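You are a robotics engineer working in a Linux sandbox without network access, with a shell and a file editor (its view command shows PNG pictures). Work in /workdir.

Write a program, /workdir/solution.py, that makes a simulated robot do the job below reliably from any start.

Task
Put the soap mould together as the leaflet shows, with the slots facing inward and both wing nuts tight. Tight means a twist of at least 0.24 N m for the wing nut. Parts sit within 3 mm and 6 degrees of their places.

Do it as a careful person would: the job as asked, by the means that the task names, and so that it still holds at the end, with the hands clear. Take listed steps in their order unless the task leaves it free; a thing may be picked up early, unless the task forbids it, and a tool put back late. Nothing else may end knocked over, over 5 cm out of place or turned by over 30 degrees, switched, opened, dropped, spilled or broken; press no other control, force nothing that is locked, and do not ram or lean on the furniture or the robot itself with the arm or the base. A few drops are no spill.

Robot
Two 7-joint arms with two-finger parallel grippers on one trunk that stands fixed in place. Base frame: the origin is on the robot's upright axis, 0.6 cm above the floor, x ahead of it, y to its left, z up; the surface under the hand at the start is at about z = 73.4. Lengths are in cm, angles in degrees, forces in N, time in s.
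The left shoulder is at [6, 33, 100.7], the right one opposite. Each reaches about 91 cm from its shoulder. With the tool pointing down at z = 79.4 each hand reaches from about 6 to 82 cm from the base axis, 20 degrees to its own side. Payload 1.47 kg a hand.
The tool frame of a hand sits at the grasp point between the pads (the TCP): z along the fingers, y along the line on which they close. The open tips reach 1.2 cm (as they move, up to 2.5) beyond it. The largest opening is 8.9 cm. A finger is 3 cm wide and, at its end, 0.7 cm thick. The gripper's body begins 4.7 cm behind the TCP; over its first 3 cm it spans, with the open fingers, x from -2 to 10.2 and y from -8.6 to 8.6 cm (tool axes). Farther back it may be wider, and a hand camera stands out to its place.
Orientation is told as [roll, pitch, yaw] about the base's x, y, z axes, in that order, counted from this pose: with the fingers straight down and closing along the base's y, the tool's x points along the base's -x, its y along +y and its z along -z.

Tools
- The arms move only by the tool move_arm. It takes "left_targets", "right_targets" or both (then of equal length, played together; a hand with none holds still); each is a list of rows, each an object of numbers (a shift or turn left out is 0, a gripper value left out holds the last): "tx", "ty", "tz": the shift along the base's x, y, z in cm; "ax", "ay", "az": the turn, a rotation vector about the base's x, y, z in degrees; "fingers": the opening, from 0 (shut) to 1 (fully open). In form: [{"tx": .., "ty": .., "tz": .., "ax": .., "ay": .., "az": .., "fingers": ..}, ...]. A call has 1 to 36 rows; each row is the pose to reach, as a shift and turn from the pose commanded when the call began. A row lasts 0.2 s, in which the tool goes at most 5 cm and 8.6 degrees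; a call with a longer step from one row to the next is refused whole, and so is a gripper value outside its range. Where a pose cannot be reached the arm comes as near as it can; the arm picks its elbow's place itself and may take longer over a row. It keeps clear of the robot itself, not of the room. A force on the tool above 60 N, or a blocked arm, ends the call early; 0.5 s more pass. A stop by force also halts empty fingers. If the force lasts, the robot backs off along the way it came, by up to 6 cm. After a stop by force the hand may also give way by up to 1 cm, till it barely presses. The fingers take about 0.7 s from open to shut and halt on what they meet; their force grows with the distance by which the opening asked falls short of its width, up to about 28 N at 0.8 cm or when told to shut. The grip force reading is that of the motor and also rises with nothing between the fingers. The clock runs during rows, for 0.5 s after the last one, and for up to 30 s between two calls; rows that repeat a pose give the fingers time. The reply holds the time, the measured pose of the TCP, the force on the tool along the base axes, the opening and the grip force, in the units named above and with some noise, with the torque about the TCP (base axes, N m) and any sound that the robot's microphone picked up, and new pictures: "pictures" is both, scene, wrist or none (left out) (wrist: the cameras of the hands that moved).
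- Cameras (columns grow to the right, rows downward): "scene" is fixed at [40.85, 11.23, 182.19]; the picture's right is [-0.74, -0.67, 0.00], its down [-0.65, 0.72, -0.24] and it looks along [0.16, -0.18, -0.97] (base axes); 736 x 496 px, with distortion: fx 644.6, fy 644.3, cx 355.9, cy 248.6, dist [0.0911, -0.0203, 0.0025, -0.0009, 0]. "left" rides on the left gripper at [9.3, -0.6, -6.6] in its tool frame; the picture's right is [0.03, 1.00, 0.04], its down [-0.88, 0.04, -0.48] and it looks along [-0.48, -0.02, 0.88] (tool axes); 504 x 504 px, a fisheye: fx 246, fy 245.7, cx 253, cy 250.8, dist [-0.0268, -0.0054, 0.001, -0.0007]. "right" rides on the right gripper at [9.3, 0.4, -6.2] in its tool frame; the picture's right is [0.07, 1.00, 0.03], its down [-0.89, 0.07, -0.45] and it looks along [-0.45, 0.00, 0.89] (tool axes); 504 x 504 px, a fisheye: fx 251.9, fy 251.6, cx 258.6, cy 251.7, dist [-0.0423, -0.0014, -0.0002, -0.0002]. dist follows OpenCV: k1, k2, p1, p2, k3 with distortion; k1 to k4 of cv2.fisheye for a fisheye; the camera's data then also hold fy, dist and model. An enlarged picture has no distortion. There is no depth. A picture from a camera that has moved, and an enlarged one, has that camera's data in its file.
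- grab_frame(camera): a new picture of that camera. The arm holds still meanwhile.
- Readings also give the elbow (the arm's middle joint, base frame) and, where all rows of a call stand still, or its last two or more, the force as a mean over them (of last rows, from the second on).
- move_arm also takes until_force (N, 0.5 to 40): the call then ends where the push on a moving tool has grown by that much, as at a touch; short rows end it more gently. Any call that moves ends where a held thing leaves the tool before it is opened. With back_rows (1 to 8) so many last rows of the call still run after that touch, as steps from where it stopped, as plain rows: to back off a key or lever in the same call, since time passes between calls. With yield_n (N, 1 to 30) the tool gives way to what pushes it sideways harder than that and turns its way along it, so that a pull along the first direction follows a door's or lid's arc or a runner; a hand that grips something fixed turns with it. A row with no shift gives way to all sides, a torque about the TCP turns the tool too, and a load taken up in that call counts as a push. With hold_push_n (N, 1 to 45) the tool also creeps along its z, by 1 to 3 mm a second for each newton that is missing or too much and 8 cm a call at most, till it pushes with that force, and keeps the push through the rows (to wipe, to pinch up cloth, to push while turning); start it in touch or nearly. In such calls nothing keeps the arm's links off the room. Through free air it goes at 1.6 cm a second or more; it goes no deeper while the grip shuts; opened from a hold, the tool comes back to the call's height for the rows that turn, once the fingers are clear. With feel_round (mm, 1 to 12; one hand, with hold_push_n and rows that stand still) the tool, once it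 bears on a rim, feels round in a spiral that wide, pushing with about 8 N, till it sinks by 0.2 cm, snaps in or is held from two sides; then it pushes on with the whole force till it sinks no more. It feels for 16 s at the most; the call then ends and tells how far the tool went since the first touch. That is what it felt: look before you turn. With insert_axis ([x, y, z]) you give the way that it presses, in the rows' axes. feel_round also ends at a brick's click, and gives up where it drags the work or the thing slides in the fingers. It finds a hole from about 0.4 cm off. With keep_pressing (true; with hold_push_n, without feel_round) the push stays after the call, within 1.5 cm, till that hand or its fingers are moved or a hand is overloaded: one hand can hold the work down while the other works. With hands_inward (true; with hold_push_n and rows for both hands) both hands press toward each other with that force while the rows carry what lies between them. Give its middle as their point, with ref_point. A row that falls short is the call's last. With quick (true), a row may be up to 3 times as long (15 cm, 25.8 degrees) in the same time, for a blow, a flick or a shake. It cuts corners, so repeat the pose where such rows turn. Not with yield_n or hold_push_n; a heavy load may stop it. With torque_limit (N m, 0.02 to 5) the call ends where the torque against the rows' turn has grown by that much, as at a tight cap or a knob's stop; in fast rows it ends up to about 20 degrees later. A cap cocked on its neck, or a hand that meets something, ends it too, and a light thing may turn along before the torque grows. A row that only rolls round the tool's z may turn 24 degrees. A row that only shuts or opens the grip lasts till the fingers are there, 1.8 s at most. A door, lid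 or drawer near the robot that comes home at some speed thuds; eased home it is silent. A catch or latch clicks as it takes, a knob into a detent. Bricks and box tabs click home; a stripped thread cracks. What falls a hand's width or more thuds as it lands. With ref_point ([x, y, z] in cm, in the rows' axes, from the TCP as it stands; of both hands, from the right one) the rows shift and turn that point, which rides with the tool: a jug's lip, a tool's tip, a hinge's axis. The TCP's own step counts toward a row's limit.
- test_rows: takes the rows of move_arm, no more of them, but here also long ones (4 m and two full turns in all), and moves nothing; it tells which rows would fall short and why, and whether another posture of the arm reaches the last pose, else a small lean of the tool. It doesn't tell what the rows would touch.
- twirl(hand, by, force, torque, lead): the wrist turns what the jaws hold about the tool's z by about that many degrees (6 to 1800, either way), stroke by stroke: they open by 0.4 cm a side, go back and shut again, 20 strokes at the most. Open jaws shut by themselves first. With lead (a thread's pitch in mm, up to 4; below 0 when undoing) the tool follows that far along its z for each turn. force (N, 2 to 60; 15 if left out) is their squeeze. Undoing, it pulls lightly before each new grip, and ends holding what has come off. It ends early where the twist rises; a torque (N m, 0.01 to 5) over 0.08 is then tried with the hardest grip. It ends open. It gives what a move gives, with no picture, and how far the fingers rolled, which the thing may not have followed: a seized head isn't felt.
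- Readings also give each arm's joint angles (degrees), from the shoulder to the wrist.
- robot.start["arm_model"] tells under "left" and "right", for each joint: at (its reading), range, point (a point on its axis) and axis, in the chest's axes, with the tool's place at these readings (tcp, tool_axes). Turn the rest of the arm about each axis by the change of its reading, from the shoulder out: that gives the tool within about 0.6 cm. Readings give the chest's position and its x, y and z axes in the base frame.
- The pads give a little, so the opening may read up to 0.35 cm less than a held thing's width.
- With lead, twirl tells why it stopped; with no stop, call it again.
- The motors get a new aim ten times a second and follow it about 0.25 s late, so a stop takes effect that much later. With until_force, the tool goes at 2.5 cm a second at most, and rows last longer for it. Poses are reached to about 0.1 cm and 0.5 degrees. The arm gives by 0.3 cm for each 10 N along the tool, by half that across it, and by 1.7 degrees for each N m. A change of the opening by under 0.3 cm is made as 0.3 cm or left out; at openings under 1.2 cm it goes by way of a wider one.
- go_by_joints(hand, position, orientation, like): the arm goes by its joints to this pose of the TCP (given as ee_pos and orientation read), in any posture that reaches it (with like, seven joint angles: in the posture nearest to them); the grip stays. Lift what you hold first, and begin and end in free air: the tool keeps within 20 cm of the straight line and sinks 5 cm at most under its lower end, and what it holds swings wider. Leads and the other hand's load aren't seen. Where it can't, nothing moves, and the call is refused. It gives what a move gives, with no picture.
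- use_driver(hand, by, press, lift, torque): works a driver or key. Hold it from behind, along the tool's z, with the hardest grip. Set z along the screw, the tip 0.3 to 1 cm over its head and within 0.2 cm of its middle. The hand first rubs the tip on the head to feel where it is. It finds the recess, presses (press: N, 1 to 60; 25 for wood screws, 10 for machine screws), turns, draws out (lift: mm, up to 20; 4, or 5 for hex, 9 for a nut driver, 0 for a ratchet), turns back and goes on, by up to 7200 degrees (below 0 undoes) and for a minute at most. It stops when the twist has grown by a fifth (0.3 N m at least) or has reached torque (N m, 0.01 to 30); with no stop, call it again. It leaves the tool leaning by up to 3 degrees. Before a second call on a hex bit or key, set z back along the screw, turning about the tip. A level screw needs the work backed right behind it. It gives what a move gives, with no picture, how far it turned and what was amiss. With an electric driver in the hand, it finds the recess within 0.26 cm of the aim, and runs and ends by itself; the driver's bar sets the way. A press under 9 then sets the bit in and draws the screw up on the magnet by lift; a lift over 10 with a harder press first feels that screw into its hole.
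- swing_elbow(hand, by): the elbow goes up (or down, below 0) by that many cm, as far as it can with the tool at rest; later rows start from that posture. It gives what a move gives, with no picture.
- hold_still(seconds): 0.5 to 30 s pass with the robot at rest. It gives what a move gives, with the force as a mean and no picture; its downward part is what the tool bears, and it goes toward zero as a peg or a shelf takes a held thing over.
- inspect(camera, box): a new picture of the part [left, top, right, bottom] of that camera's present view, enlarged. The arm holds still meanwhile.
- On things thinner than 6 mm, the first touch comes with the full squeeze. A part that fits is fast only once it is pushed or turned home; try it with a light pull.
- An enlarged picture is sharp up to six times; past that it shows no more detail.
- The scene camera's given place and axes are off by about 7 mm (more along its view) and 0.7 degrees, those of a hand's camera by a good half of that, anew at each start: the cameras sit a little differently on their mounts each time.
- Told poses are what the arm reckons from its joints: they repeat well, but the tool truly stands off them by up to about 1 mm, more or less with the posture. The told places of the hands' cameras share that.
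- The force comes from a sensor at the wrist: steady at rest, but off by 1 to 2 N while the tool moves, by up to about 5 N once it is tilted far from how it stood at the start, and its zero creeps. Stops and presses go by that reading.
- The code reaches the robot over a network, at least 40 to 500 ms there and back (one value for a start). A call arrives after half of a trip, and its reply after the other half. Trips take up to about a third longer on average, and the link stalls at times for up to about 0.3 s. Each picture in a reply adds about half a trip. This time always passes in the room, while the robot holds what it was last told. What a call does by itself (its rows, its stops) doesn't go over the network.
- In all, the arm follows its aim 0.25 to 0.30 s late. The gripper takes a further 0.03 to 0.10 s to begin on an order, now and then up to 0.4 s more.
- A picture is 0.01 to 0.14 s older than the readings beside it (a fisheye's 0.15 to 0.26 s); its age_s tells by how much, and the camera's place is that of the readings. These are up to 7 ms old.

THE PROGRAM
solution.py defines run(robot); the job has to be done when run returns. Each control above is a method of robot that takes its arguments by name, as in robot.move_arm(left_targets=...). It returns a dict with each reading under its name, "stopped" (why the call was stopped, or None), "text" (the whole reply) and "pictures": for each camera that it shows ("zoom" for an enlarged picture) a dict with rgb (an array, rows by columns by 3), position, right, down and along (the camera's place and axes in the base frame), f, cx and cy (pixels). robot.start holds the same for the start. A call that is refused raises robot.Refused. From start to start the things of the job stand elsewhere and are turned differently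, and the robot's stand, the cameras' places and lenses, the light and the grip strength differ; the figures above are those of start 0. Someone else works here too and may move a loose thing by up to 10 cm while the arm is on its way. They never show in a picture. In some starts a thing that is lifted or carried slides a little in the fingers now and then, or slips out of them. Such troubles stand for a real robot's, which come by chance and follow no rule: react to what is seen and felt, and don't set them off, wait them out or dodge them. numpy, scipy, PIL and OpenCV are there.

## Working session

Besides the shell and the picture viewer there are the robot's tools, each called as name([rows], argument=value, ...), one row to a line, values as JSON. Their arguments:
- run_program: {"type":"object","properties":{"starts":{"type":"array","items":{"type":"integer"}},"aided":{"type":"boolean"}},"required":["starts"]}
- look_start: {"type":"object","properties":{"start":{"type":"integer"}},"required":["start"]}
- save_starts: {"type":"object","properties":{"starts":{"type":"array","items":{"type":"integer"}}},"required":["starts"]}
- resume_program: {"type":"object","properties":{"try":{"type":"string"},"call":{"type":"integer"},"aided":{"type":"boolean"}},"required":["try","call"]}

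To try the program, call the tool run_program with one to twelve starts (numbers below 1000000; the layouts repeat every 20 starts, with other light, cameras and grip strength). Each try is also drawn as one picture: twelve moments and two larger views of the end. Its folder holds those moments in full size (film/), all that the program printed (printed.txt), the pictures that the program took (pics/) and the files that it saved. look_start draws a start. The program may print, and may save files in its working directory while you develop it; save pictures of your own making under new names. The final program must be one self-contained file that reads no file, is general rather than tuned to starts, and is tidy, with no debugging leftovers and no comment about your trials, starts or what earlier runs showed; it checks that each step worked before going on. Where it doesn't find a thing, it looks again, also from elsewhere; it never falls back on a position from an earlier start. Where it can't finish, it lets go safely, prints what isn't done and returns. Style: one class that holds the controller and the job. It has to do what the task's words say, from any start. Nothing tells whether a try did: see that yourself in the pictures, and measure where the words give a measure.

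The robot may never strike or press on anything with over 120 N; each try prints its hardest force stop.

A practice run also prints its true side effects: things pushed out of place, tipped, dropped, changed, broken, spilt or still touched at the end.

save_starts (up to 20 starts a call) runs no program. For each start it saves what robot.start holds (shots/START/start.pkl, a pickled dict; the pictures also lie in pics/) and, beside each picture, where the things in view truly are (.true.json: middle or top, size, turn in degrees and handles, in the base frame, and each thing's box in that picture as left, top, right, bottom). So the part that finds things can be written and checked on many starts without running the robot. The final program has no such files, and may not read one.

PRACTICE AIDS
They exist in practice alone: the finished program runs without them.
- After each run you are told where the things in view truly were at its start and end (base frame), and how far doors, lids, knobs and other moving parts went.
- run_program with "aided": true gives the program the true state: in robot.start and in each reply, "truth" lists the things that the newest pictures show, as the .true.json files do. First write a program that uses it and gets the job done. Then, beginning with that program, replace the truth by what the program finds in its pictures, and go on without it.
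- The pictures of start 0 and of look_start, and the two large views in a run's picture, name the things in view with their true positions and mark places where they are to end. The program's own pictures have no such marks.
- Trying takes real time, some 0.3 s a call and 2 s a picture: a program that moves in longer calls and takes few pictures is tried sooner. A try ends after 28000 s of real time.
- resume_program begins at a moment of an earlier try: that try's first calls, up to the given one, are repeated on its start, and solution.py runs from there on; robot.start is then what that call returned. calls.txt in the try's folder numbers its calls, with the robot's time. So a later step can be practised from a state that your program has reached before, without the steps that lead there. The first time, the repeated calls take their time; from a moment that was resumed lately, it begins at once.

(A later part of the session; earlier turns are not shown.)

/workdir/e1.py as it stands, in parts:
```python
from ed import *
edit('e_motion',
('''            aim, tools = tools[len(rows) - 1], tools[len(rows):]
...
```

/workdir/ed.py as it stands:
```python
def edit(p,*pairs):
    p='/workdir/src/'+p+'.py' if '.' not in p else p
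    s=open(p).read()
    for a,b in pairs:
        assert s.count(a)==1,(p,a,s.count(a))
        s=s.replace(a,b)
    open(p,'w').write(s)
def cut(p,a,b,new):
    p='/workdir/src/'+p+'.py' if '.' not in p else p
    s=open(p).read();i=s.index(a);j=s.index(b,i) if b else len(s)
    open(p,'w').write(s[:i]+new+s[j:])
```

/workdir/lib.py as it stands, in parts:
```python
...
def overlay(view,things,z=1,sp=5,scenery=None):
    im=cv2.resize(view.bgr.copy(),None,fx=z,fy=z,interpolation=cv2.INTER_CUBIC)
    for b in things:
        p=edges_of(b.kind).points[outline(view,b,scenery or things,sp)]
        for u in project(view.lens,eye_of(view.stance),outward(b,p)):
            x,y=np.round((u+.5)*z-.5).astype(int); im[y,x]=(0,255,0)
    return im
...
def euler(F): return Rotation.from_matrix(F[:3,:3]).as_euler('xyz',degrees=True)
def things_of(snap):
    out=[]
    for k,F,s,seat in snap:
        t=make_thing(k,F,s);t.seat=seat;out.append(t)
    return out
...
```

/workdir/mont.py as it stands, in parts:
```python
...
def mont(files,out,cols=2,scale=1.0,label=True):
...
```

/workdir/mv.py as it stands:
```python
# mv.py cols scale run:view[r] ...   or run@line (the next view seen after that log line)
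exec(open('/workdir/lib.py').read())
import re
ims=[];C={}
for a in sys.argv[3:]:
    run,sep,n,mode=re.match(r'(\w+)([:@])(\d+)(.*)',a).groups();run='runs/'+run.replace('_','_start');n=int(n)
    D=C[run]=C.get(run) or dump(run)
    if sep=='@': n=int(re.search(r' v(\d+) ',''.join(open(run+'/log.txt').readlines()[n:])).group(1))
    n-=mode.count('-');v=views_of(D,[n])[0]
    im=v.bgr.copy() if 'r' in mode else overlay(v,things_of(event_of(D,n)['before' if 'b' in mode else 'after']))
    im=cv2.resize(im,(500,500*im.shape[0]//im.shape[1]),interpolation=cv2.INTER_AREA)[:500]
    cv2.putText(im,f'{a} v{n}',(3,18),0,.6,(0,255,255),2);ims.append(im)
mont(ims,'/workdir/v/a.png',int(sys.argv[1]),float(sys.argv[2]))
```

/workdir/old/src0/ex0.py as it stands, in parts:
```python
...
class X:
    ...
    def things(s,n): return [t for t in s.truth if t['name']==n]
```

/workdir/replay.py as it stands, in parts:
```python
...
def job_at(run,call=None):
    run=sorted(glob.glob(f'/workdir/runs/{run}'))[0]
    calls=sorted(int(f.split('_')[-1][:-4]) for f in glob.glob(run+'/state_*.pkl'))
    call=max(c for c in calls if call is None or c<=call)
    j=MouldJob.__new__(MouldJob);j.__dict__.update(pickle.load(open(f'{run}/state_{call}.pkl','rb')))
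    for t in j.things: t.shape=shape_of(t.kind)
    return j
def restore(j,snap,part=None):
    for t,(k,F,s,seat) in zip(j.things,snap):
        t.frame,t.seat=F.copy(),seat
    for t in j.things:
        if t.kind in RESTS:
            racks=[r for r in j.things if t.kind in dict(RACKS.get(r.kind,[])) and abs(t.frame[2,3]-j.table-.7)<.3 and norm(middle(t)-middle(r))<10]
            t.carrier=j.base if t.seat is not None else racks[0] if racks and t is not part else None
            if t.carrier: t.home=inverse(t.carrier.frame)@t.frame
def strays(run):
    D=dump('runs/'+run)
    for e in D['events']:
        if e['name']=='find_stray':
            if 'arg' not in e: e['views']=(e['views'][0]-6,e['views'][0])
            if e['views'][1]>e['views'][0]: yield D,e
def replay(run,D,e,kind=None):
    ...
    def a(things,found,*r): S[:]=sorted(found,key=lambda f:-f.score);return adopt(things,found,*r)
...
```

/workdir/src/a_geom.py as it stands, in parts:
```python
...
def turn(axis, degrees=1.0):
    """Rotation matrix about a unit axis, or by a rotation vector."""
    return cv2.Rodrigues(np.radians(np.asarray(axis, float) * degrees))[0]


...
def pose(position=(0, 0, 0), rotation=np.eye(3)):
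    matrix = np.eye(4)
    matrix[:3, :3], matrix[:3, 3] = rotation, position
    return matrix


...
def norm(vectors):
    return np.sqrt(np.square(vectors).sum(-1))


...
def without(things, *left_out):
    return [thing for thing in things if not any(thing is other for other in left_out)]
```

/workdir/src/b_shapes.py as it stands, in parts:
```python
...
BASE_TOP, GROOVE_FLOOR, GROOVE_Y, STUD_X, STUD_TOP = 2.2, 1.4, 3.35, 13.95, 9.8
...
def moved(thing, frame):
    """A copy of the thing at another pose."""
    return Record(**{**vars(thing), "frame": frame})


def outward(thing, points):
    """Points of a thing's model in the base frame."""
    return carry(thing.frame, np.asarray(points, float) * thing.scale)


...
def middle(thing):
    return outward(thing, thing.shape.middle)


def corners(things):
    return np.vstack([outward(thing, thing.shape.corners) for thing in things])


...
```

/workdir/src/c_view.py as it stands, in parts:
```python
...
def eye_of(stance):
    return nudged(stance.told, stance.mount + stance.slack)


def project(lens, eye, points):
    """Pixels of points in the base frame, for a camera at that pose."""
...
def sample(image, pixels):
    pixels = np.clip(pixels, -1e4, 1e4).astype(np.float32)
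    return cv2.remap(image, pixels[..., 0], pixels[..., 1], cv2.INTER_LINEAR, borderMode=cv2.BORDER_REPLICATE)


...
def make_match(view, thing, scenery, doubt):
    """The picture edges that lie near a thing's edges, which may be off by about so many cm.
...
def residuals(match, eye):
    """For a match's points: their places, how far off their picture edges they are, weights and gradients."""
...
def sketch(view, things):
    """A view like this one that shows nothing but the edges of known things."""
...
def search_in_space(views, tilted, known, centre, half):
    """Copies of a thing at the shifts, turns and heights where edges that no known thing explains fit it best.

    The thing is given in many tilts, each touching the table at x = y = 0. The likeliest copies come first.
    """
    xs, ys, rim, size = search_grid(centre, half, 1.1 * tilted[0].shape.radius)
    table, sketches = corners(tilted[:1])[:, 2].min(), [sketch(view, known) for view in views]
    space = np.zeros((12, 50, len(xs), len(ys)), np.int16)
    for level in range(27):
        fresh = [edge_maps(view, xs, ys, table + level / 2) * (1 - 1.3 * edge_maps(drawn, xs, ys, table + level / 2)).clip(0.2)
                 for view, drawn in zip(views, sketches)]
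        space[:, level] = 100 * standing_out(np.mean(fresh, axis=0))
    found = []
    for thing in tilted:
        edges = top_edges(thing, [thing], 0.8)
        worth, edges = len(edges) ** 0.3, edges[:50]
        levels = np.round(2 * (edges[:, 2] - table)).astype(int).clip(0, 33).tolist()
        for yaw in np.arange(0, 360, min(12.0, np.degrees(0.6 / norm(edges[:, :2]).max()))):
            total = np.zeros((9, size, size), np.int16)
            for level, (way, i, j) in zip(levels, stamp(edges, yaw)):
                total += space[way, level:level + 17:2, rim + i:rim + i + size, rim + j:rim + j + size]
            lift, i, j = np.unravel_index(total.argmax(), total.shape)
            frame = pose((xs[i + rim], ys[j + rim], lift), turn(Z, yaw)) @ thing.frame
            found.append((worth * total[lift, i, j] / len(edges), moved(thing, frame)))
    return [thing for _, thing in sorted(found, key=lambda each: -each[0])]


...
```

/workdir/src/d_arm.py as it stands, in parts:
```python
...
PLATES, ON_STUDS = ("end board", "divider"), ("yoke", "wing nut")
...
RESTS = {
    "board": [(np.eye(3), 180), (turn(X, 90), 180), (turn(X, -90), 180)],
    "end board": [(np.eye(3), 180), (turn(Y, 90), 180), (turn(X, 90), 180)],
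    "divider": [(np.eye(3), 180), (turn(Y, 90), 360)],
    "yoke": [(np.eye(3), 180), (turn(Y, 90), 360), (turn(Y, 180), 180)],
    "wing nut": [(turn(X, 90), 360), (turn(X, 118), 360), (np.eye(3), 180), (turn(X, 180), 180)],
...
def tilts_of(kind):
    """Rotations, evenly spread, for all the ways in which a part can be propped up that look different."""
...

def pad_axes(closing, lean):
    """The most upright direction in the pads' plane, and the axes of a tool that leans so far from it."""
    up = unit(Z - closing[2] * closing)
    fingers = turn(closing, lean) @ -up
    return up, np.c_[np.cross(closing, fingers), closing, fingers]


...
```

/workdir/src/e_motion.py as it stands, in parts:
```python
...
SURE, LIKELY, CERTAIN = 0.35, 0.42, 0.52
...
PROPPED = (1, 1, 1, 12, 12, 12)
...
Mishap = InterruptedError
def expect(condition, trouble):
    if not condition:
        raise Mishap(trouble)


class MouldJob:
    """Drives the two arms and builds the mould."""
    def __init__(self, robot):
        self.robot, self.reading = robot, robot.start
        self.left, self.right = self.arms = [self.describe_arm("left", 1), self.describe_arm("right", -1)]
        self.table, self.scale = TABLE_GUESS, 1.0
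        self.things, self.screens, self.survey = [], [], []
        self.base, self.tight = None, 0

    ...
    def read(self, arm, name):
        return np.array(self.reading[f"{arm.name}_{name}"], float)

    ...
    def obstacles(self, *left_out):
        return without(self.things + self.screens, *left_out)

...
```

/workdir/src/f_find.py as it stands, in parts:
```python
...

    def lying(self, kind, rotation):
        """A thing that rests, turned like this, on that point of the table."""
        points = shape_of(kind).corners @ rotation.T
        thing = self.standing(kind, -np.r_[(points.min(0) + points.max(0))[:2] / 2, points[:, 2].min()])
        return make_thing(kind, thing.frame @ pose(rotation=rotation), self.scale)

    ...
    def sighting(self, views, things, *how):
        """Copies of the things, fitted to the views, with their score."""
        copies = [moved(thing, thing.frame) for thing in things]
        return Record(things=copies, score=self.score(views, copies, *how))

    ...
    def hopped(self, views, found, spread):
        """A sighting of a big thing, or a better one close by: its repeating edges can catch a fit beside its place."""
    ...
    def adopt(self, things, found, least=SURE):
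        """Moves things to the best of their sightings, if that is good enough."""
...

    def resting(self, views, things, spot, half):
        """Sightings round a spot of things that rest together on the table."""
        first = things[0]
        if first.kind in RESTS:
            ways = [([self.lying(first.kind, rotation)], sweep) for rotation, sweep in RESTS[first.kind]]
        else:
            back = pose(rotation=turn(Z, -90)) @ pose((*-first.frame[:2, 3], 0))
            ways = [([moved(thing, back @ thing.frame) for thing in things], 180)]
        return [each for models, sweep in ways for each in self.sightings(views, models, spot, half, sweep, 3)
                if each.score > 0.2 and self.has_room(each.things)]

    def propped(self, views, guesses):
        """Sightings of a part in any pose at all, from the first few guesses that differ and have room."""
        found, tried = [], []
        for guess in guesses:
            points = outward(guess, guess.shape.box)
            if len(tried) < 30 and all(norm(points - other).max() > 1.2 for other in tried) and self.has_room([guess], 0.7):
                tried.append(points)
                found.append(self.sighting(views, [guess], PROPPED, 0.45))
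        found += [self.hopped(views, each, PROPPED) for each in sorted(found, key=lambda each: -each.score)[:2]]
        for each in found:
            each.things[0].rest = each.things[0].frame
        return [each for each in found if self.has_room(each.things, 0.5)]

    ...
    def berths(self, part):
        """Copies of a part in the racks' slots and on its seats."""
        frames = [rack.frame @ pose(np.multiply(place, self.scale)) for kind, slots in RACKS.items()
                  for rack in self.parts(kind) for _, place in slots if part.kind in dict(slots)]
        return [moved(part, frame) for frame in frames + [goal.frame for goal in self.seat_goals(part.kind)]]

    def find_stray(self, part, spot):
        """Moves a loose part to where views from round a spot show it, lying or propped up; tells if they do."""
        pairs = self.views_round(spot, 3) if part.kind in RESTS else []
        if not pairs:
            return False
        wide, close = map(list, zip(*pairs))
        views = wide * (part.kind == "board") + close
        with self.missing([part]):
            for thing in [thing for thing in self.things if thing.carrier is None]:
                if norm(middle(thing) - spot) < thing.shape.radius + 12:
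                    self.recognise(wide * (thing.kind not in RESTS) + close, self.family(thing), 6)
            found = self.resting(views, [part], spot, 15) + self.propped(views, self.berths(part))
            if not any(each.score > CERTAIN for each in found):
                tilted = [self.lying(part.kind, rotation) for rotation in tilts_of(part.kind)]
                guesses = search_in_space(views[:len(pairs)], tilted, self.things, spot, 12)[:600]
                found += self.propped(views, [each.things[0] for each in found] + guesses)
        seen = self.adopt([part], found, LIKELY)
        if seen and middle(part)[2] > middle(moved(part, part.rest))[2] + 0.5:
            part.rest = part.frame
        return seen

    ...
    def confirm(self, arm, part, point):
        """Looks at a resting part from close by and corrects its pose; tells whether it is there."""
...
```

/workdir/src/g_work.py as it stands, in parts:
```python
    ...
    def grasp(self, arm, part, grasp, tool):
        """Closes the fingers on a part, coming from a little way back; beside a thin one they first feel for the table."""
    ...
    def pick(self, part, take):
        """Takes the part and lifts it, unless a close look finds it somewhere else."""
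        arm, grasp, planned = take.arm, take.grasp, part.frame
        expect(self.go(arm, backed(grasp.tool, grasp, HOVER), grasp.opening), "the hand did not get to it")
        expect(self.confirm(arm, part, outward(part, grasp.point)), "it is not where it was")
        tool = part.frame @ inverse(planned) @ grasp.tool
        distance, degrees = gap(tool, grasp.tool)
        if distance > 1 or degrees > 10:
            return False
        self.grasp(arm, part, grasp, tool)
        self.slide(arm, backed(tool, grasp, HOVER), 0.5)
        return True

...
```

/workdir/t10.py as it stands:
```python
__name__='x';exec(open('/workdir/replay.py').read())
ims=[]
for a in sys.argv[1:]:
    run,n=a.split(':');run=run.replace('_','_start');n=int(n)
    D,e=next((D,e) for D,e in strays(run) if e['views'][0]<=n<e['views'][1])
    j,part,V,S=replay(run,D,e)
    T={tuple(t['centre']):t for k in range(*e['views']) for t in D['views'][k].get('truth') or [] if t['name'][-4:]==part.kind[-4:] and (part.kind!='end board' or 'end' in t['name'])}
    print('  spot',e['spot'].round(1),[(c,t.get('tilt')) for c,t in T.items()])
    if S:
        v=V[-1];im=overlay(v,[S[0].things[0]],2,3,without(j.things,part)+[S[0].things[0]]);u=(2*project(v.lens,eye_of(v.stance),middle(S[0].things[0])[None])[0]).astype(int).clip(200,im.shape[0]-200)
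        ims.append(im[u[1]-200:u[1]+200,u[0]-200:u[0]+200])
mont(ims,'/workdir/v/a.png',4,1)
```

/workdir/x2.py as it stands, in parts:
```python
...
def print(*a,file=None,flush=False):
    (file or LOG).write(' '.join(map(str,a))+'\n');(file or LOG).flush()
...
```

View /workdir/v/a.png

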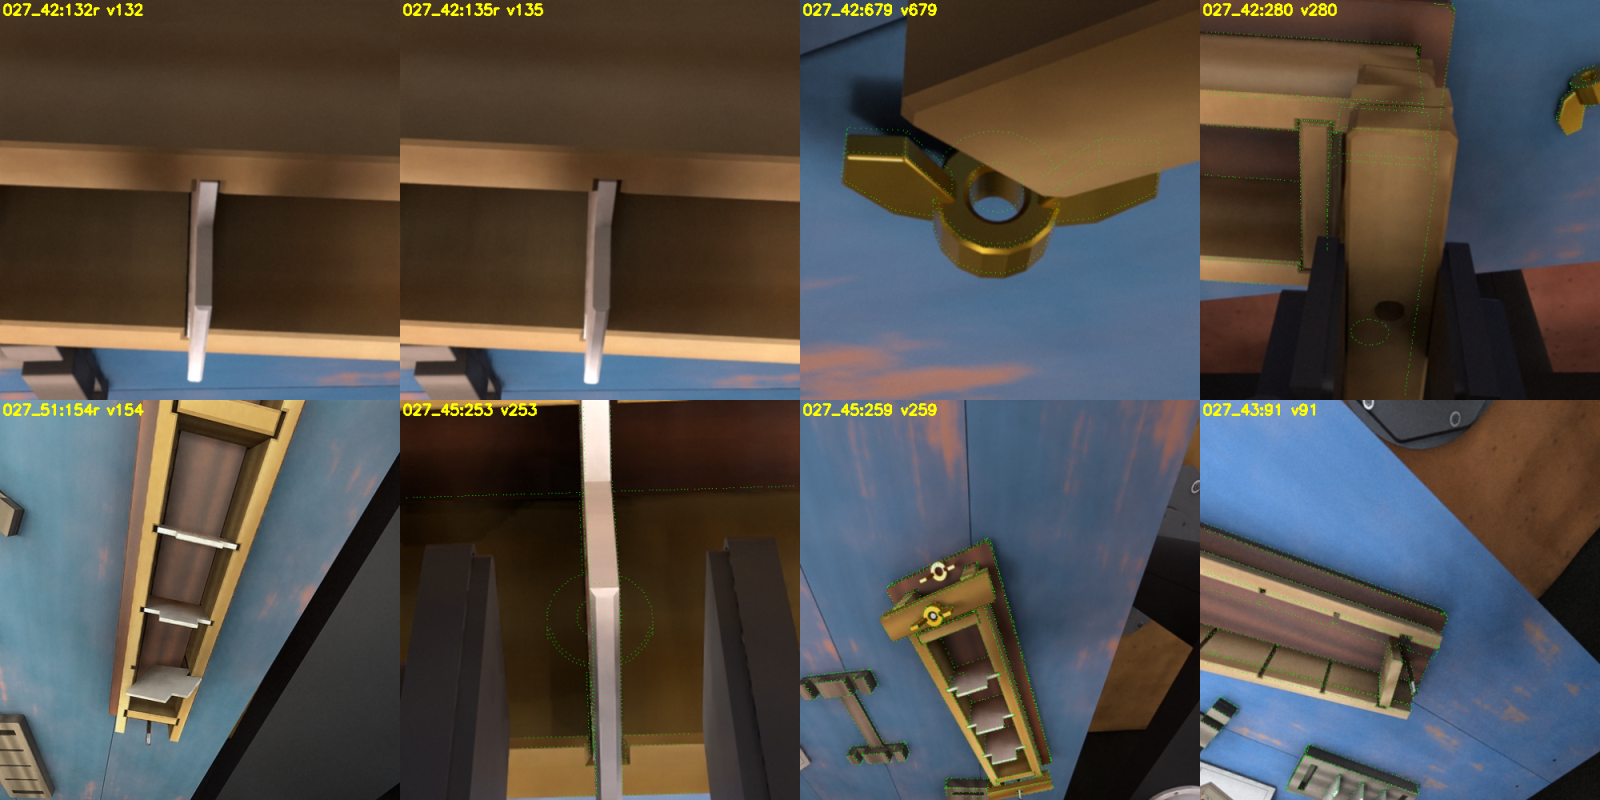

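```bash
cd /workdir && python3 - <<'E'
s=open('replay.py').read()
s=s.replace('''    for t,(k,F,s,seat) in zip(j.things,snap):
        t.frame,t.seat=F.copy(),seat
''','''    j.things=things_of(snap);j.base=j.things[0];j.screens=j.screens[:2]
    for t in j.things:
        if t.kind not in RESTS: t.rest=pose(j.table*Z)
''')
open('replay.py','w').write(s)
E
OMP_NUM_THREADS=1 timeout 550 python3 t10.py 027_41:537 027_42:181 027_46:293 027_51:187 027_49:191 027_57:146 027_52:61 027_45:234
```

```text
027_start41 (532, 538) yoke True [0.58 0.58 0.58 0.58] [48.6  8.9 81.2] [  0.   1. -79.] (array([ 0., -0., -0.]), 0) 3s
  spot [48.6  8.9 74.1] [((54.5, -18.0, 81.2), 0), ((48.6, 8.9, 81.2), 0)]
027_start42 (176, 182) yoke True [0.66 0.66 0.66 0.66] [44.8  8.6 81. ] [ -0.   1. -93.] (array([-0. , -0. ,  0.1]), 0) 3s
  spot [44.8  8.7 74.3] [((70.8, -10.3, 75.4), 0), ((44.8, 8.6, 81.1), 0)]
027_start46 (288, 294) yoke True [0.59 0.59 0.58 0.58] [ 45.8 -17.6  81.1] [-0. -1. 87.] (array([-0., -0., -0.]), 0) 2s
  spot [ 46.  -17.5  74.4] [((45.8, -17.6, 81.1), 0), ((56.5, -27.4, 75.5), 0)]
027_start51 (182, 188) yoke True [0.59 0.59 0.58 0.58] [ 34.  -21.8  81.1] [ 12.   0. -90.] (array([-0.1,  0. , -0.1]), 13) 18s
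  spot [ 33.8 -21.8  74.7] [((33.9, -21.8, 81.0), 13), ((48.5, -39.9, 75.9), 0)]
027_start49 (186, 192) divider False [0.4  0.4  0.37 0.34] [56.9 36.4 86.7] [ 0.  0. 89.] (array([-1.2, -0. , -7.9]), 35) 7s
  spot [56.9 36.4 73.8] [((55.7, 36.4, 78.8), 35), ((41.7, 1.8, 79.4), 0), ((41.1, 7.6, 79.4), 0)]
027_start57 (141, 147) divider False [0.37 0.37 0.37 0.37] [69.5  8.6 89.2] [ 0.  2. 76.] (array([ -1.3,   0. , -10.6]), 64) 7s
  spot [69.5  8.6 73.9] [((71.2, 16.0, 77.8), 0), ((70.3, 12.1, 77.8), 2), ((68.2, 8.6, 78.6), 64)]
027_start52 (56, 62) end board True [0.56 0.56 0.54 0.54] [ 35.3 -15.9  79.1] [  0.   1. -93.] (array([-0.1, -0.1, -0.5]), 90) 2s
  spot [ 35.3 -15.7  73.5] [((50.3, 31.3, 76.5), 0), ((35.2, -16.0, 78.6), 90)]
027_start45 (229, 235) wing nut True [0.49 0.49 0.37 0.37] [46.6 -0.8 79.1] [   4.  -74. -163.] (array([ 5.2, -8.7, -2. ]), 0) 7s
  spot [51.7 -8.6 73.9] [((57.1, -25.9, 74.9), 180), ((51.8, -9.5, 77.1), 0)]
```

View /workdir/v/a.png

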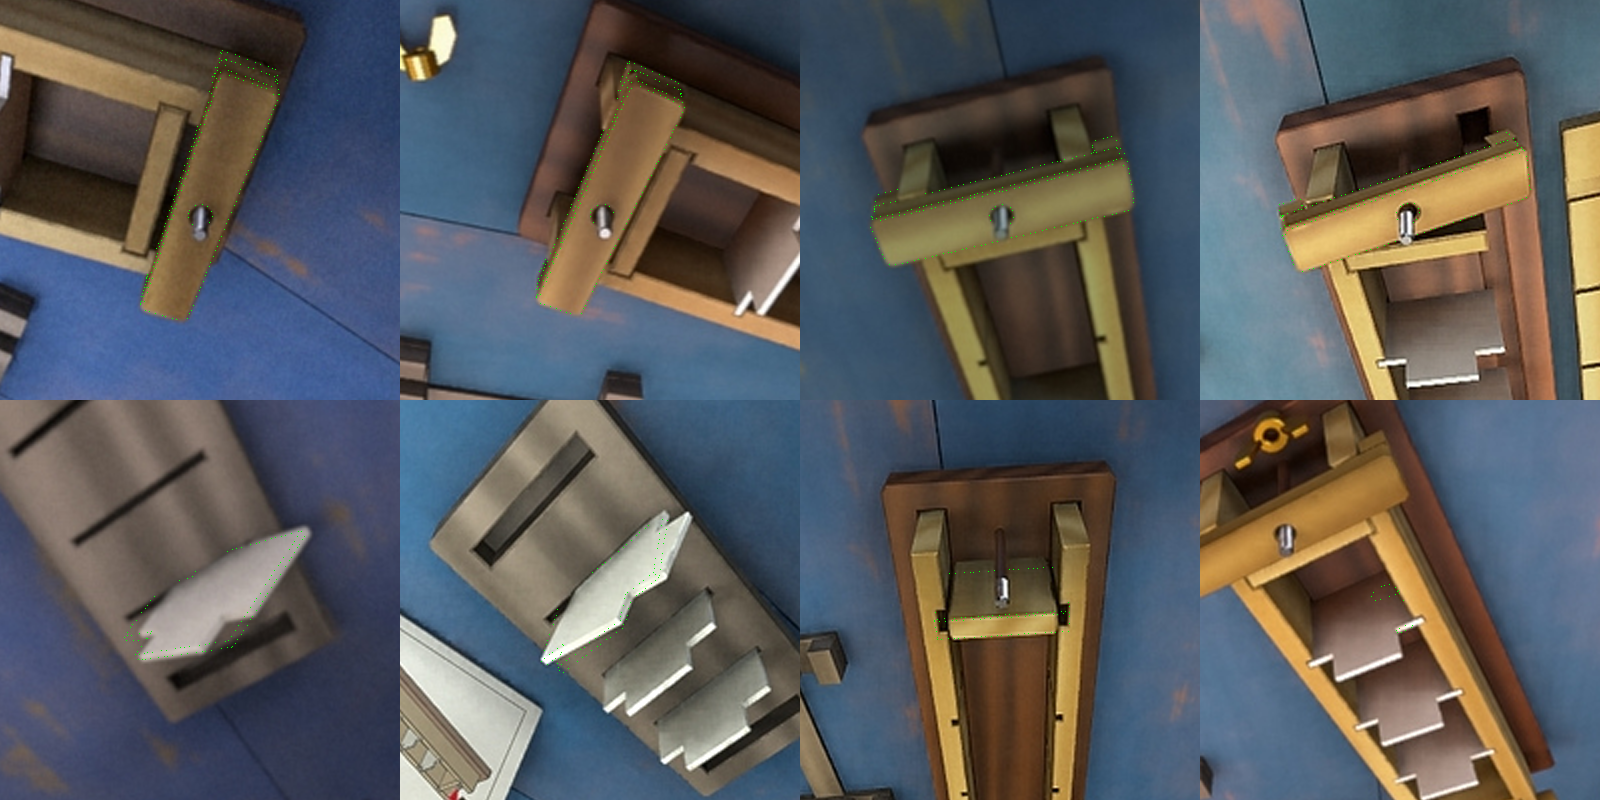

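```bash
cd /workdir && sed -n '/^def search(/,/^def search_in/p' src/c_view.py && python3 - <<'E'
exec(open('/workdir/ed.py').read())
edit('f_find',('''    def resting(self, views, things, spot, half):
        """Sightings round a spot of things that rest together on the table."""
        first = things[0]
        if first.kind in RESTS:
            ways = [([self.lying(first.kind, rotation)], sweep) for rotation, sweep in RESTS[first.kind]]''',
'''    def resting(self, views, things, spot, half, height=0.0):
        """Sightings round a spot of things that rest together on the table, or of a part on a top so much higher."""
        first = things[0]
        if first.kind in RESTS:
            ways = [([self.lying(first.kind, rotation, height)], sweep) for rotation, sweep in RESTS[first.kind]]'''),
('''    def lying(self, kind, rotation):
        """A thing that rests, turned like this, on that point of the table."""''','''    def lying(self, kind, rotation, height=0.0):
        """A thing that rests, turned like this, on that point of the table or so high over it."""'''),
('''points[:, 2].min()])
        return make''','''points[:, 2].min() - height])
        return make'''),
('''        found += [self.hopped(views, each, PROPPED) for each in sorted(found, key=lambda each: -each.score)[:2]]
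        for each in found:
            each.things[0].rest = each.things[0].frame
''','''        for each in sorted(found, key=lambda each: -each.score)[:2]:
            found += [self.hopped(views, each, PROPPED)]
            found += [self.sighting(views, [plate], PROPPED, 0.45) for plate in turned_in_plane(each.things[0])]
        for each in found:
            each.things[0].rest = each.things[0].frame
            each.score *= 0.85 ** sum(norm(middle(each.things[0]) - place) < 0.3 for place in self.refuted)
'''),
('''            if not any(each.score > CERTAIN for each in found):
                tilted''','''            if not any(each.score > CERTAIN for each in found):
                found += self.resting(views, [part], spot, 12, BASE_TOP)
                tilted'''))
edit('d_arm',('''def pad_axes(''','''def turned_in_plane(part):
    """Copies of a plate turned about its middle, in which much of its outline stays where it is."""
    centre = part.shape.middle * part.scale
    return [moved(part, part.frame @ pose(centre, turn(X, degrees)) @ pose(-centre))
            for degrees in range(30, 360, 30) if part.kind in PLATES]


def pad_axes('''))
edit('e_motion',('''self.things, self.screens, self.survey = [], [], []''','''self.things, self.screens, self.survey, self.refuted = [], [], [], []'''))
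edit('g_work',('''        expect(self.confirm(arm, part, outward(part, grasp.point)), "it is not where it was")
''','''        if not self.confirm(arm, part, outward(part, grasp.point)):
            self.refuted.append(middle(part))
            raise Mishap("it is not where it was")
'''))
s=open('/workdir/replay.py').read().replace("j=MouldJob.__new__(MouldJob);","j=MouldJob.__new__(MouldJob);j.refuted=[];");open('/workdir/replay.py','w').write(s)
E
OMP_NUM_THREADS=1 timeout 550 python3 t10.py 027_49:191 027_57:146 027_52:61 027_45:234; python3 mv.py 4 0.7 027_51:155r 027_51:164r 027_51:174r 027_51:177r
```

```text
def search(view, things, centre, half, sweep, count):
    """The likeliest shifts and turns over the table for things that are given standing at x = y = 0."""
    edges = np.vstack([top_edges(thing, things, 0.5)[:120 // len(things) + 10] for thing in things])
    levels = np.round((edges[:, 2] - edges[:, 2].max()) / 0.5) * 0.5 + edges[:, 2].max() - 0.05
    radius = norm(edges[:, :2]).max()
    xs, ys, rim, size = search_grid(centre, half, radius)
    maps = {level: standing_out(edge_maps(view, xs, ys, level)) for level in set(levels)}
    best, best_turn = np.full((size, size), -1e9, np.float32), np.zeros((size, size))
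    for yaw in np.arange(0, sweep, min(8.0, np.degrees(0.4 / radius))):
        total = np.zeros((size, size), np.float32)
        for level, (way, i, j) in zip(levels, stamp(edges, yaw)):
            total += maps[level][way, rim + i:rim + i + size, rim + j:rim + j + size]
        best_turn[total > best] = yaw
        np.maximum(best, total, out=best)
    peaks = np.argwhere(best == maximum_filter(best, 9))
    peaks = peaks[np.argsort(-best[tuple(peaks.T)])[:count]]
    return [pose((xs[i + rim], ys[j + rim], 0), turn(Z, best_turn[i, j])) for i, j in peaks]


def search_in_space(views, tilted, known, centre, half):
027_start49 (186, 192) divider True [0.54 0.54 0.47 0.47] [57.8 25.6 75.9] [-166.   89.   13.] (array([-2.1, 10.8,  2.9]), 35) 10s
  spot [56.9 36.4 73.8] [((55.7, 36.4, 78.8), 35), ((41.7, 1.8, 79.4), 0), ((41.1, 7.6, 79.4), 0)]
027_start57 (141, 147) divider True [0.72 0.56 0.47 0.45] [68.3  8.6 78.6] [-65.  -0.  76.] (array([-0.1, -0. , -0. ]), 64) 2s
  spot [69.5  8.6 73.9] [((71.2, 16.0, 77.8), 0), ((70.3, 12.1, 77.8), 2), ((68.2, 8.6, 78.6), 64)]
027_start52 (56, 62) end board True [0.76 0.75 0.74 0.73] [ 35.2 -15.9  78.5] [-90.  -0.  86.] (array([-0. , -0.1,  0.1]), 90) 3s
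  spot [ 35.3 -15.7  73.5] [((50.3, 31.3, 76.5), 0), ((35.2, -16.0, 78.6), 90)]
027_start45 (229, 235) wing nut True [0.68 0.67 0.67 0.49] [51.8 -9.6 77.1] [-0.  0. 20.] (array([-0. ,  0.1, -0. ]), 0) 8s
  spot [51.7 -8.6 73.9] [((57.1, -25.9, 74.9), 180), ((51.8, -9.5, 77.1), 0)]
```

View /workdir/v/a.png

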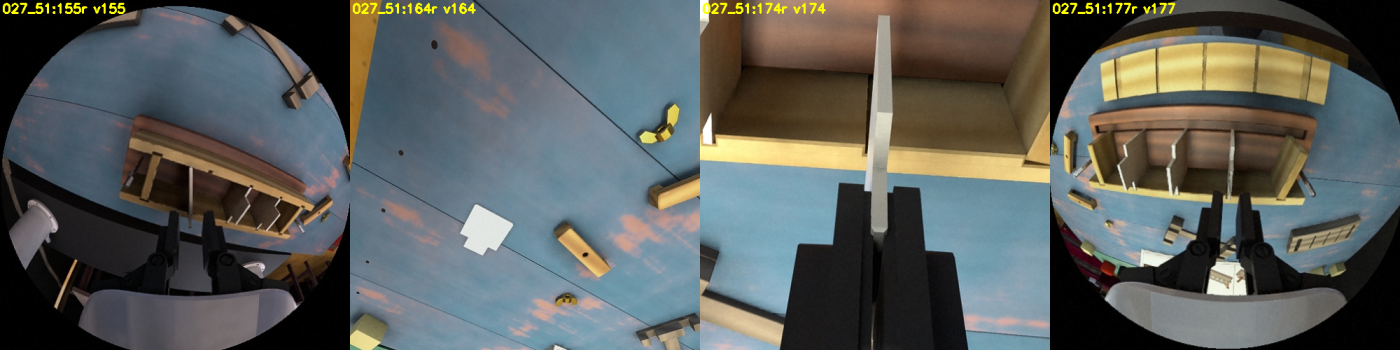

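```bash
cd /workdir && sed -n '/^def outline(/,/^def leverage/p' src/c_view.py && cat >> t10.py <<'E'
if os.environ.get('TOP'):
    for s in S[:8]: print(round(s.score,2),middle(s.things[0]).round(1),euler(s.things[0].frame).round())
    ims=[]
    for s in (S[0],S[int(os.environ['TOP'])]):
      for v in V[1::2]:
        im=overlay(v,[s.things[0]],2,3,without(j.things,part)+[s.things[0]]);u=(2*project(v.lens,eye_of(v.stance),middle(s.things[0])[None])[0]).astype(int).clip(200,im.shape[0]-200)
        ims.append(im[u[1]-200:u[1]+200,u[0]-200:u[0]+200])
    mont(ims,'/workdir/v/a.png',3,1)
E
TOP=2 OMP_NUM_THREADS=1 timeout 550 python3 t10.py 027_49:191
```

```text
def outline(view, thing, scenery, spacing=6.0):
    """Which of the thing's edge points a view shows, so many pixels apart."""
    edges, eye = edges_of(thing.kind), eye_of(view.stance)
    index = np.flatnonzero(facing(thing, eye[:3, 3]))
    pixels = project(view.lens, eye, outward(thing, edges.points[index]))
    ahead = project(view.lens, eye, outward(thing, edges.points[index] + EDGE_STEP * edges.tangents[index]))
    index = index[shows(view.lens, pixels) & (edges.rank[index] < norm(ahead - pixels) / spacing)]
    screens = [(other, -0.012) for other in [thing] + without(scenery, thing)]
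    for other, margin in screens + [(blind, 0.1) for blind in view.stance.blinds]:
        if len(index):
            index = index[~hides(other, outward(thing, edges.points[index]), eye[:3, 3], margin)]
    return index


def parallax(view, thing, frame):
    """How far, across the lines of sight, a thing's corners would seem to move if it took another pose."""
    eye, places = eye_of(view.stance)[:3, 3], corners([thing])
    return norm(np.cross(corners([moved(thing, frame)]) - places, unit(places - eye))).mean()


def make_match(view, thing, scenery, doubt):
    """The picture edges that lie near a thing's edges, which may be off by about so many cm.

    The points of one edge share their errors, so each counts the less the more of them there are.
    """
    edges, index = edges_of(thing.kind), outline(view, thing, scenery)
    if not len(index):
        return None
    points, tangents = edges.points[index], edges.tangents[index]
    shares = 1 / (0.5 + np.bincount(edges.lines[index])[edges.lines[index]] / 8)
    eye, places = eye_of(view.stance), outward(thing, points)
    pixels = project(view.lens, eye, places)
    along = unit(project(view.lens, eye, outward(thing, points + 0.01 * tangents)) - pixels)
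    normals = along[:, ::-1] * [1, -1]
    sigma = np.clip(doubt * view.lens.focal[0] / np.median(norm(places - eye[:3, 3])), 0.9, 40)
    offsets = np.arange(-int(2.5 * sigma) - 4, int(2.5 * sigma) + 5)
    lines = pixels[:, None] + offsets[:, None] * normals[:, None]
    profiles = np.exp([sample(view.tones, lines + k * along[:, None]) for k in (-3, -1.5, 0, 1.5, 3)])
    slopes = gaussian_filter1d(profiles, 0.7, axis=2, order=1, mode="nearest")
    slope, contrasts = norm(slopes.mean(0)), slopes / profiles
    contrast = norm(contrasts.mean(0)) - norm(contrasts[:2].mean(0) - contrasts[3:].mean(0)) / 4
    before, here, after = slope[:, :-2], slope[:, 1:-1], slope[:, 2:]
    peaks = np.where((here >= before) & (here > after), contrast[:, 1:-1], 0).clip(0)
    tops = offsets[1:-1] + np.clip(0.5 * (before - after) / np.minimum(before - 2 * here + after, -1e-9), -0.5, 0.5)
    best = np.argsort(-peaks, axis=1)[:, :6]
    peaks = np.take_along_axis(peaks, best, 1)
    return Record(view=view, thing=thing, points=points, pixels=pixels, normals=normals, sigma=sigma, shares=shares,
                  offsets=np.take_along_axis(tops, best, 1), strengths=peaks ** 2 / (peaks ** 2 + 0.05 ** 2))


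def residuals(match, eye):
    """For a match's points: their places, how far off their picture edges they are, weights and gradients."""
    places = outward(match.thing, match.points)
    probes = project(match.view.lens, eye, places + 1e-3 * np.eye(4, 3, -1)[:, None])
    probes = ((probes - match.pixels) * match.normals).sum(2)
    errors = probes[0][:, None] - match.offsets
    votes = match.strengths * np.exp(-0.5 * (errors / match.sigma) ** 2)
    total, match.support, match.gradients = votes.sum(1), votes.max(1), (probes[1:] - probes[0]).T / 1e-3
    weights = match.shares * total / (total + 0.3) / (2 * match.sigma) ** 2
    return places, (votes * errors).sum(1) / (total + 1e-9), weights, match.gradients


def support_of(matches):
    """From 0 to 1: how well edges are borne out, on the whole and across the direction in which they are least."""
    ways = np.vstack([np.eye(3)] + [unit(match.gradients) for match in matches])
    support = np.concatenate([np.zeros(3)] + [match.support for match in matches])
    support[:3] = support.mean()
    least = np.linalg.eigvals(np.linalg.solve(ways.T @ ways, ways.T @ (ways * support[:, None]))).real.min()
    return np.sqrt(support.mean() * max(least, 0)) * min(1, len(support) / 30)


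def leverage(frame, places, gradients):
027_start49 (186, 192) divider True [0.54 0.54 0.47 0.47] [57.8 25.6 75.9] [-166.   89.   13.] (array([-2.1, 10.8,  2.9]), 35) 11s
  spot [56.9 36.4 73.8] [((55.7, 36.4, 78.8), 35), ((41.7, 1.8, 79.4), 0), ((41.1, 7.6, 79.4), 0)]
0.54 [57.8 25.6 75.9] [-166.   89.   13.]
0.54 [57.8 25.6 75.9] [-166.   89.   13.]
0.47 [55.8 36.5 78.8] [36.  1. 88.]
0.47 [55.8 36.5 78.8] [36.  1. 88.]
0.47 [55.8 36.5 78.8] [36.  1. 88.]
0.46 [55.7 25.6 75.9] [133.  90. 132.]
0.41 [55.4 36.4 79.1] [-142.    1.   89.]
0.4 [56.3 36.4 78.8] [121.   1.  89.]
```

View /workdir/v/a.png

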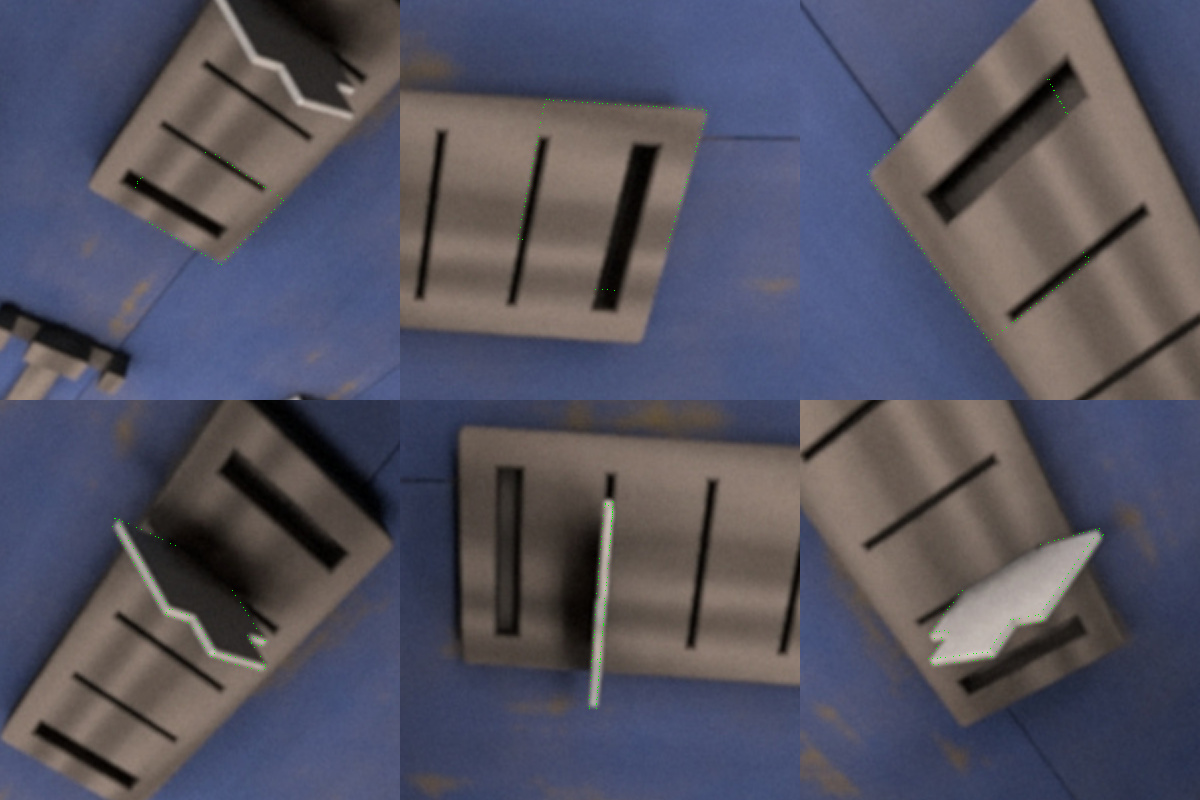

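```bash
cd /workdir && sed -n '/^def sketch(/,/^def top_edges/p;/^def sample(/,/^def facing/p;/^def fit(/,/^def from_above/p' src/c_view.py
```

```text
def sample(image, pixels):
    pixels = np.clip(pixels, -1e4, 1e4).astype(np.float32)
    return cv2.remap(image, pixels[..., 0], pixels[..., 1], cv2.INTER_LINEAR, borderMode=cv2.BORDER_REPLICATE)


def facing(thing, eye):
def fit(views, groups, scenery, doubt, cameras=(), rescale=False):
    """Moves the groups till their edges lie on the views' edges, and tells how well they then do.

    Corrections of cameras, given with their spreads, are found along with that, and the things' size, if asked.
    """
    stances, growth = stances_of(views), np.zeros(1)
    unknowns = [(each.step, each.spread) for each in groups] + list(cameras) + [(growth, [0.05])] * rescale
    slots = {id(values): 6 * k + np.arange(len(values)) for k, (values, _) in enumerate(unknowns)}
    prior = np.concatenate([spread for _, spread in unknowns]) ** -2.0
    things = [(thing, each) for each in groups for thing in each.things]
    scenery = without(scenery, *(thing for thing, _ in things)) + [thing for thing, _ in things]
    for sigma in np.geomspace(doubt, 0.02, 2 + int(np.log(doubt / 0.02) / 0.6)):
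        matches = [(make_match(view, thing, scenery, sigma), each) for view in views for thing, each in things]
        matches = [(match, each) for match, each in matches if match]
        for _ in range(5):
            normal, pull = np.diag(prior), prior * np.concatenate([values for values, _ in unknowns])
            eyes = {id(stance): eye_of(stance) for stance in stances}
            for match, each in matches:
                stance = match.view.stance
                places, errors, weights, gradients = residuals(match, eyes[id(stance)])
                of_eye = -leverage(eyes[id(stance)], places, gradients)
                of_size = (gradients * (places - each.frame[:3, 3])).sum(1, keepdims=True)
                parts = [(slots[id(values)], columns) for values, columns in
                         ((each.step, leverage(each.frame, places, gradients)), (stance.mount, of_eye),
                          (stance.slack, of_eye), (growth, of_size)) if id(values) in slots]
                index, jacobian = np.concatenate([p[0] for p in parts]), np.hstack([p[1] for p in parts])
                normal[np.ix_(index, index)] += jacobian.T @ (jacobian * weights[:, None])
                pull[index] += jacobian.T @ (weights * errors)
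            steps = -1.3 * np.linalg.solve(normal, pull)
            for values, _ in unknowns:
                values += steps[slots[id(values)]]
            factor = 1 + steps[-1] if rescale else 1
            for each in groups:
                before, each.frame = inverse(each.frame), nudged(each.frame, steps[slots[id(each.step)]])
                for thing in each.things:
                    local = before @ thing.frame
                    thing.frame = each.frame @ pose(local[:3, 3] * factor, local[:3, :3])
                    thing.scale *= factor
    return support_of([match for match, _ in matches])


def from_above(view, xs, ys, height):
def sketch(view, things):
    """A view like this one that shows nothing but the edges of known things."""
    lines = np.zeros(view.tones.shape, np.float32)
    for thing in things:
        points = outward(thing, edges_of(thing.kind).points[outline(view, thing, things, 0.1)])
        columns, rows = np.round(project(view.lens, eye_of(view.stance), points)).astype(int).T
        lines[rows, columns] = 4
    return Record(lens=view.lens, stance=view.stance, tones=cv2.GaussianBlur(lines, (0, 0), 1.2))


def top_edges(thing, things, steepest):
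```

```bash
cd /workdir && python3 - <<'E'
exec(open('/workdir/ed.py').read())
edit('c_view',('''def top_edges(''','''def originality(views, sketches, thing, known):
    """From 0 to 1: how well a thing's edges are borne out where the sketches have none, as against all its edges."""
    support, own = np.zeros(1), np.ones(1, bool)
    for view, drawn in zip(views, sketches):
        match = make_match(view, thing, known, 0.02)
        if match:
            residuals(match, eye_of(view.stance))
            support, own = np.r_[support, match.support], np.r_[own, sample(drawn.tones, match.pixels[None])[0, :, 0] < 0.2]
    return min(1, 0.1 + support[own].mean() / (support.mean() + 1e-9))


def top_edges('''),
('''def search_in_space(views, tilted, known, centre, half):
    """Copies of a thing at the shifts, turns and heights where edges that no known thing explains fit it best.''',
'''def search_in_space(views, sketches, tilted, centre, half):
    """Copies of a thing at the shifts, turns and heights where edges that the sketches don't explain fit it best.'''),
('''    table, sketches = corners(tilted[:1])[:, 2].min(), [sketch(view, known) for view in views]
    space =''','''    table, space = corners(tilted[:1])[:, 2].min(),'''))
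cut('f_find','''            found = self.resting(views, [part], spot, 15) + self.propped''','''        seen = self.adopt([part], found, LIKELY)''','''            sketches = [sketch(view, self.things) for view in views]
            found = vetted(self.resting(views, [part], spot, 15) + self.propped(views, self.berths(part)))
            if not any(each.score > CERTAIN for each in found):
                tilted = [self.lying(part.kind, rotation) for rotation in tilts_of(part.kind)]
                guesses = search_in_space(views[:len(pairs)], sketches, tilted, spot, 12)[:600]
                found += vetted(self.propped(views, [each.things[0] for each in found if each.score > 0.25] + guesses)
                                + self.resting(views, [part], spot, 12, BASE_TOP))
''')
edit('f_find',('''lying or propped up; tells if they do."""
''','''lying or propped up; tells if they do."""
        def vetted(found):
            for each in found:
                each.score *= (originality(views, sketches, each.things[0], self.obstacles())
                               * 0.85 ** sum(norm(middle(each.things[0]) - place) < 0.3 for place in self.refuted))
            return sorted(found, key=lambda each: -each.score)[:8]

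'''),('''            each.score *= 0.85 ** sum(norm(middle(each.things[0]) - place) < 0.3 for place in self.refuted)
''',''))
E
sed -n '/def find_stray/,/def find_again/p' src/f_find.py | tail -16
cat > t11.py <<'E'
# all first find_stray events of runs: score and error
__name__='x';exec(open('/workdir/replay.py').read())
import io,contextlib
for run in sys.argv[1:]:
    out=[];seen=set()
    for D,e in strays(run):
        if 'arg' not in e: continue
        k=e['before'][e['arg']][0];key=(e['arg'],)
        if key in seen or k not in RESTS: continue
        seen.add(key);t0=time.time()
        with contextlib.redirect_stdout(io.StringIO()): j,part,V,S=replay(run,D,e)
        T=[t for n in range(*e['views']) for t in D['views'][n].get('truth') or [] if t['name'][-4:]==k[-4:] and (k!='board' or 'slot' in t['name']) and(k!='end board' or 'end' in t['name'])]
        err=[min([norm(t['centre']-middle(s.things[0])) for t in T] or [99]) for s in S]
        good=max([s.score for s,x in zip(S,err) if x<.42] or [0]);bad=max([s.score for s,x in zip(S,err) if x>=.42] or [0])
        out.append(f"{k[0]}{e['views'][0]}:{good:.2f}/{bad:.2f}".replace('0.','.')+('!' if good<max(LIKELY,bad) else ''))
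    print(run,' '.join(out),flush=True)
E
export OMP_NUM_THREADS=1; (timeout 560 python3 t11.py 027_start4{1,2,3,5,6} > /tmp/a1 2>&1 &  timeout 560 python3 t11.py 027_start{48,49,51,52,57} > /tmp/a2 2>&1; wait); cat /tmp/a1 /tmp/a2
```

```text
            for thing in [thing for thing in self.things if thing.carrier is None]:
                if norm(middle(thing) - spot) < thing.shape.radius + 12:
                    self.recognise(wide * (thing.kind not in RESTS) + close, self.family(thing), 6)
            sketches = [sketch(view, self.things) for view in views]
            found = vetted(self.resting(views, [part], spot, 15) + self.propped(views, self.berths(part)))
            if not any(each.score > CERTAIN for each in found):
                tilted = [self.lying(part.kind, rotation) for rotation in tilts_of(part.kind)]
                guesses = search_in_space(views[:len(pairs)], sketches, tilted, spot, 12)[:600]
                found += vetted(self.propped(views, [each.things[0] for each in found if each.score > 0.25] + guesses)
                                + self.resting(views, [part], spot, 12, BASE_TOP))
        seen = self.adopt([part], found, LIKELY)
        if seen and middle(part)[2] > middle(moved(part, part.rest))[2] + 0.5:
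            part.rest = part.frame
        return seen

    def find_again(self, thing):
027_start41 e56:.74/.31 e73:.72/.61 d81:.73/.55 d122:.71/.38 y515:.65/.03 w619:.67/.00
027_start42 e56:.78/.51 e73:.78/.18 d92:.87/.42 d115:.67/.45 d145:.77/.30 y176:.66/.00 y238:.66/.00
027_start43 b38:.66/.00 b46:.79/.00 e69:.70/.48 e86:.72/.62 d122:.84/.19 d130:.66/.52 d147:.66/.48 y164:.60/.31
027_start45 e56:.77/.10 e73:.80/.58 d90:.74/.47 d107:.91/.57 d138:.68/.49 y155:.00/.02! y165:.62/.00 w219:.70/.23 w229:.68/.50
027_start46 e56:.71/.00 e64:.57/.47 d93:.00/.29! d164:.00/.29! w449:.70/.00
027_start48 e56:.00/.19! e89:.71/.56 d106:.00/.10! d137:.66/.53 d154:.70/.37 y207:.56/.37 y215:.00/.01! w257:.56/.09 w280:.64/.00
027_start49 e56:.64/.44 e111:.00/.16! d130:.00/.08! d169:.61/.35 d186:.51/.38 y258:.00/.58! w298:.74/.09 w319:.74/.00
027_start51 b38:.68/.00 b59:.72/.00 e67:.73/.31 e90:.70/.18 d109:.73/.32 d126:.87/.32 d149:.68/.53 y182:.59/.23 w269:.67/.36 w279:.70/.23
027_start52 e56:.76/.60 d227:.00/.25! w547:.73/.24
027_start57 b38:.70/.00 b46:.69/.11 e69:.00/.44! e116:.82/.21 d141:.72/.36 d242:.93/.35 y273:.00/.07! w360:.67/.16 w381:.73/.00
```

```bash
cd /workdir && OMP_NUM_THREADS=1 timeout 550 python3 t10.py 027_49:258 027_57:69 027_46:64 027_41:73
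```

```text
027_start49 (258, 264) yoke True [0.58 0.58 0.58 0.58] [ 58.8 -27.   74.7] [178.   1. 151.] None 11s
  spot [ 51.3 -20.8  73.8] []
027_start57 (69, 75) end board True [0.44 0.39 0.39 0.32] [69.5  7.5 78.5] [  -1.   24. -123.] (array([-0.7, -1.1,  0.1]), 24) 11s
  spot [68.6  4.4 73.9] [((72.1, 19.8, 76.9), 0), ((68.8, 6.4, 78.6), 24)]
027_start46 (64, 70) end board True [0.57 0.57 0.57 0.55] [ 45.3 -13.7  79.2] [ 88.  27. 137.] (array([ 0., -0.,  0.]), 90) 22s
  spot [ 46.  -15.7  74.4] [((47.2, 3.4, 76.9), 90), ((45.3, -13.7, 79.2), 90)]
027_start41 (73, 79) end board True [0.72 0.71 0.69 0.64] [ 53.1 -11.5  76.8] [-39.  89. 153.] (array([ 0.1,  0. , -0. ]), 90) 11s
  spot [ 54.4 -16.   74.1] [((49.1, 7.0, 78.8), 0), ((53.2, -11.5, 76.8), 90)]
```

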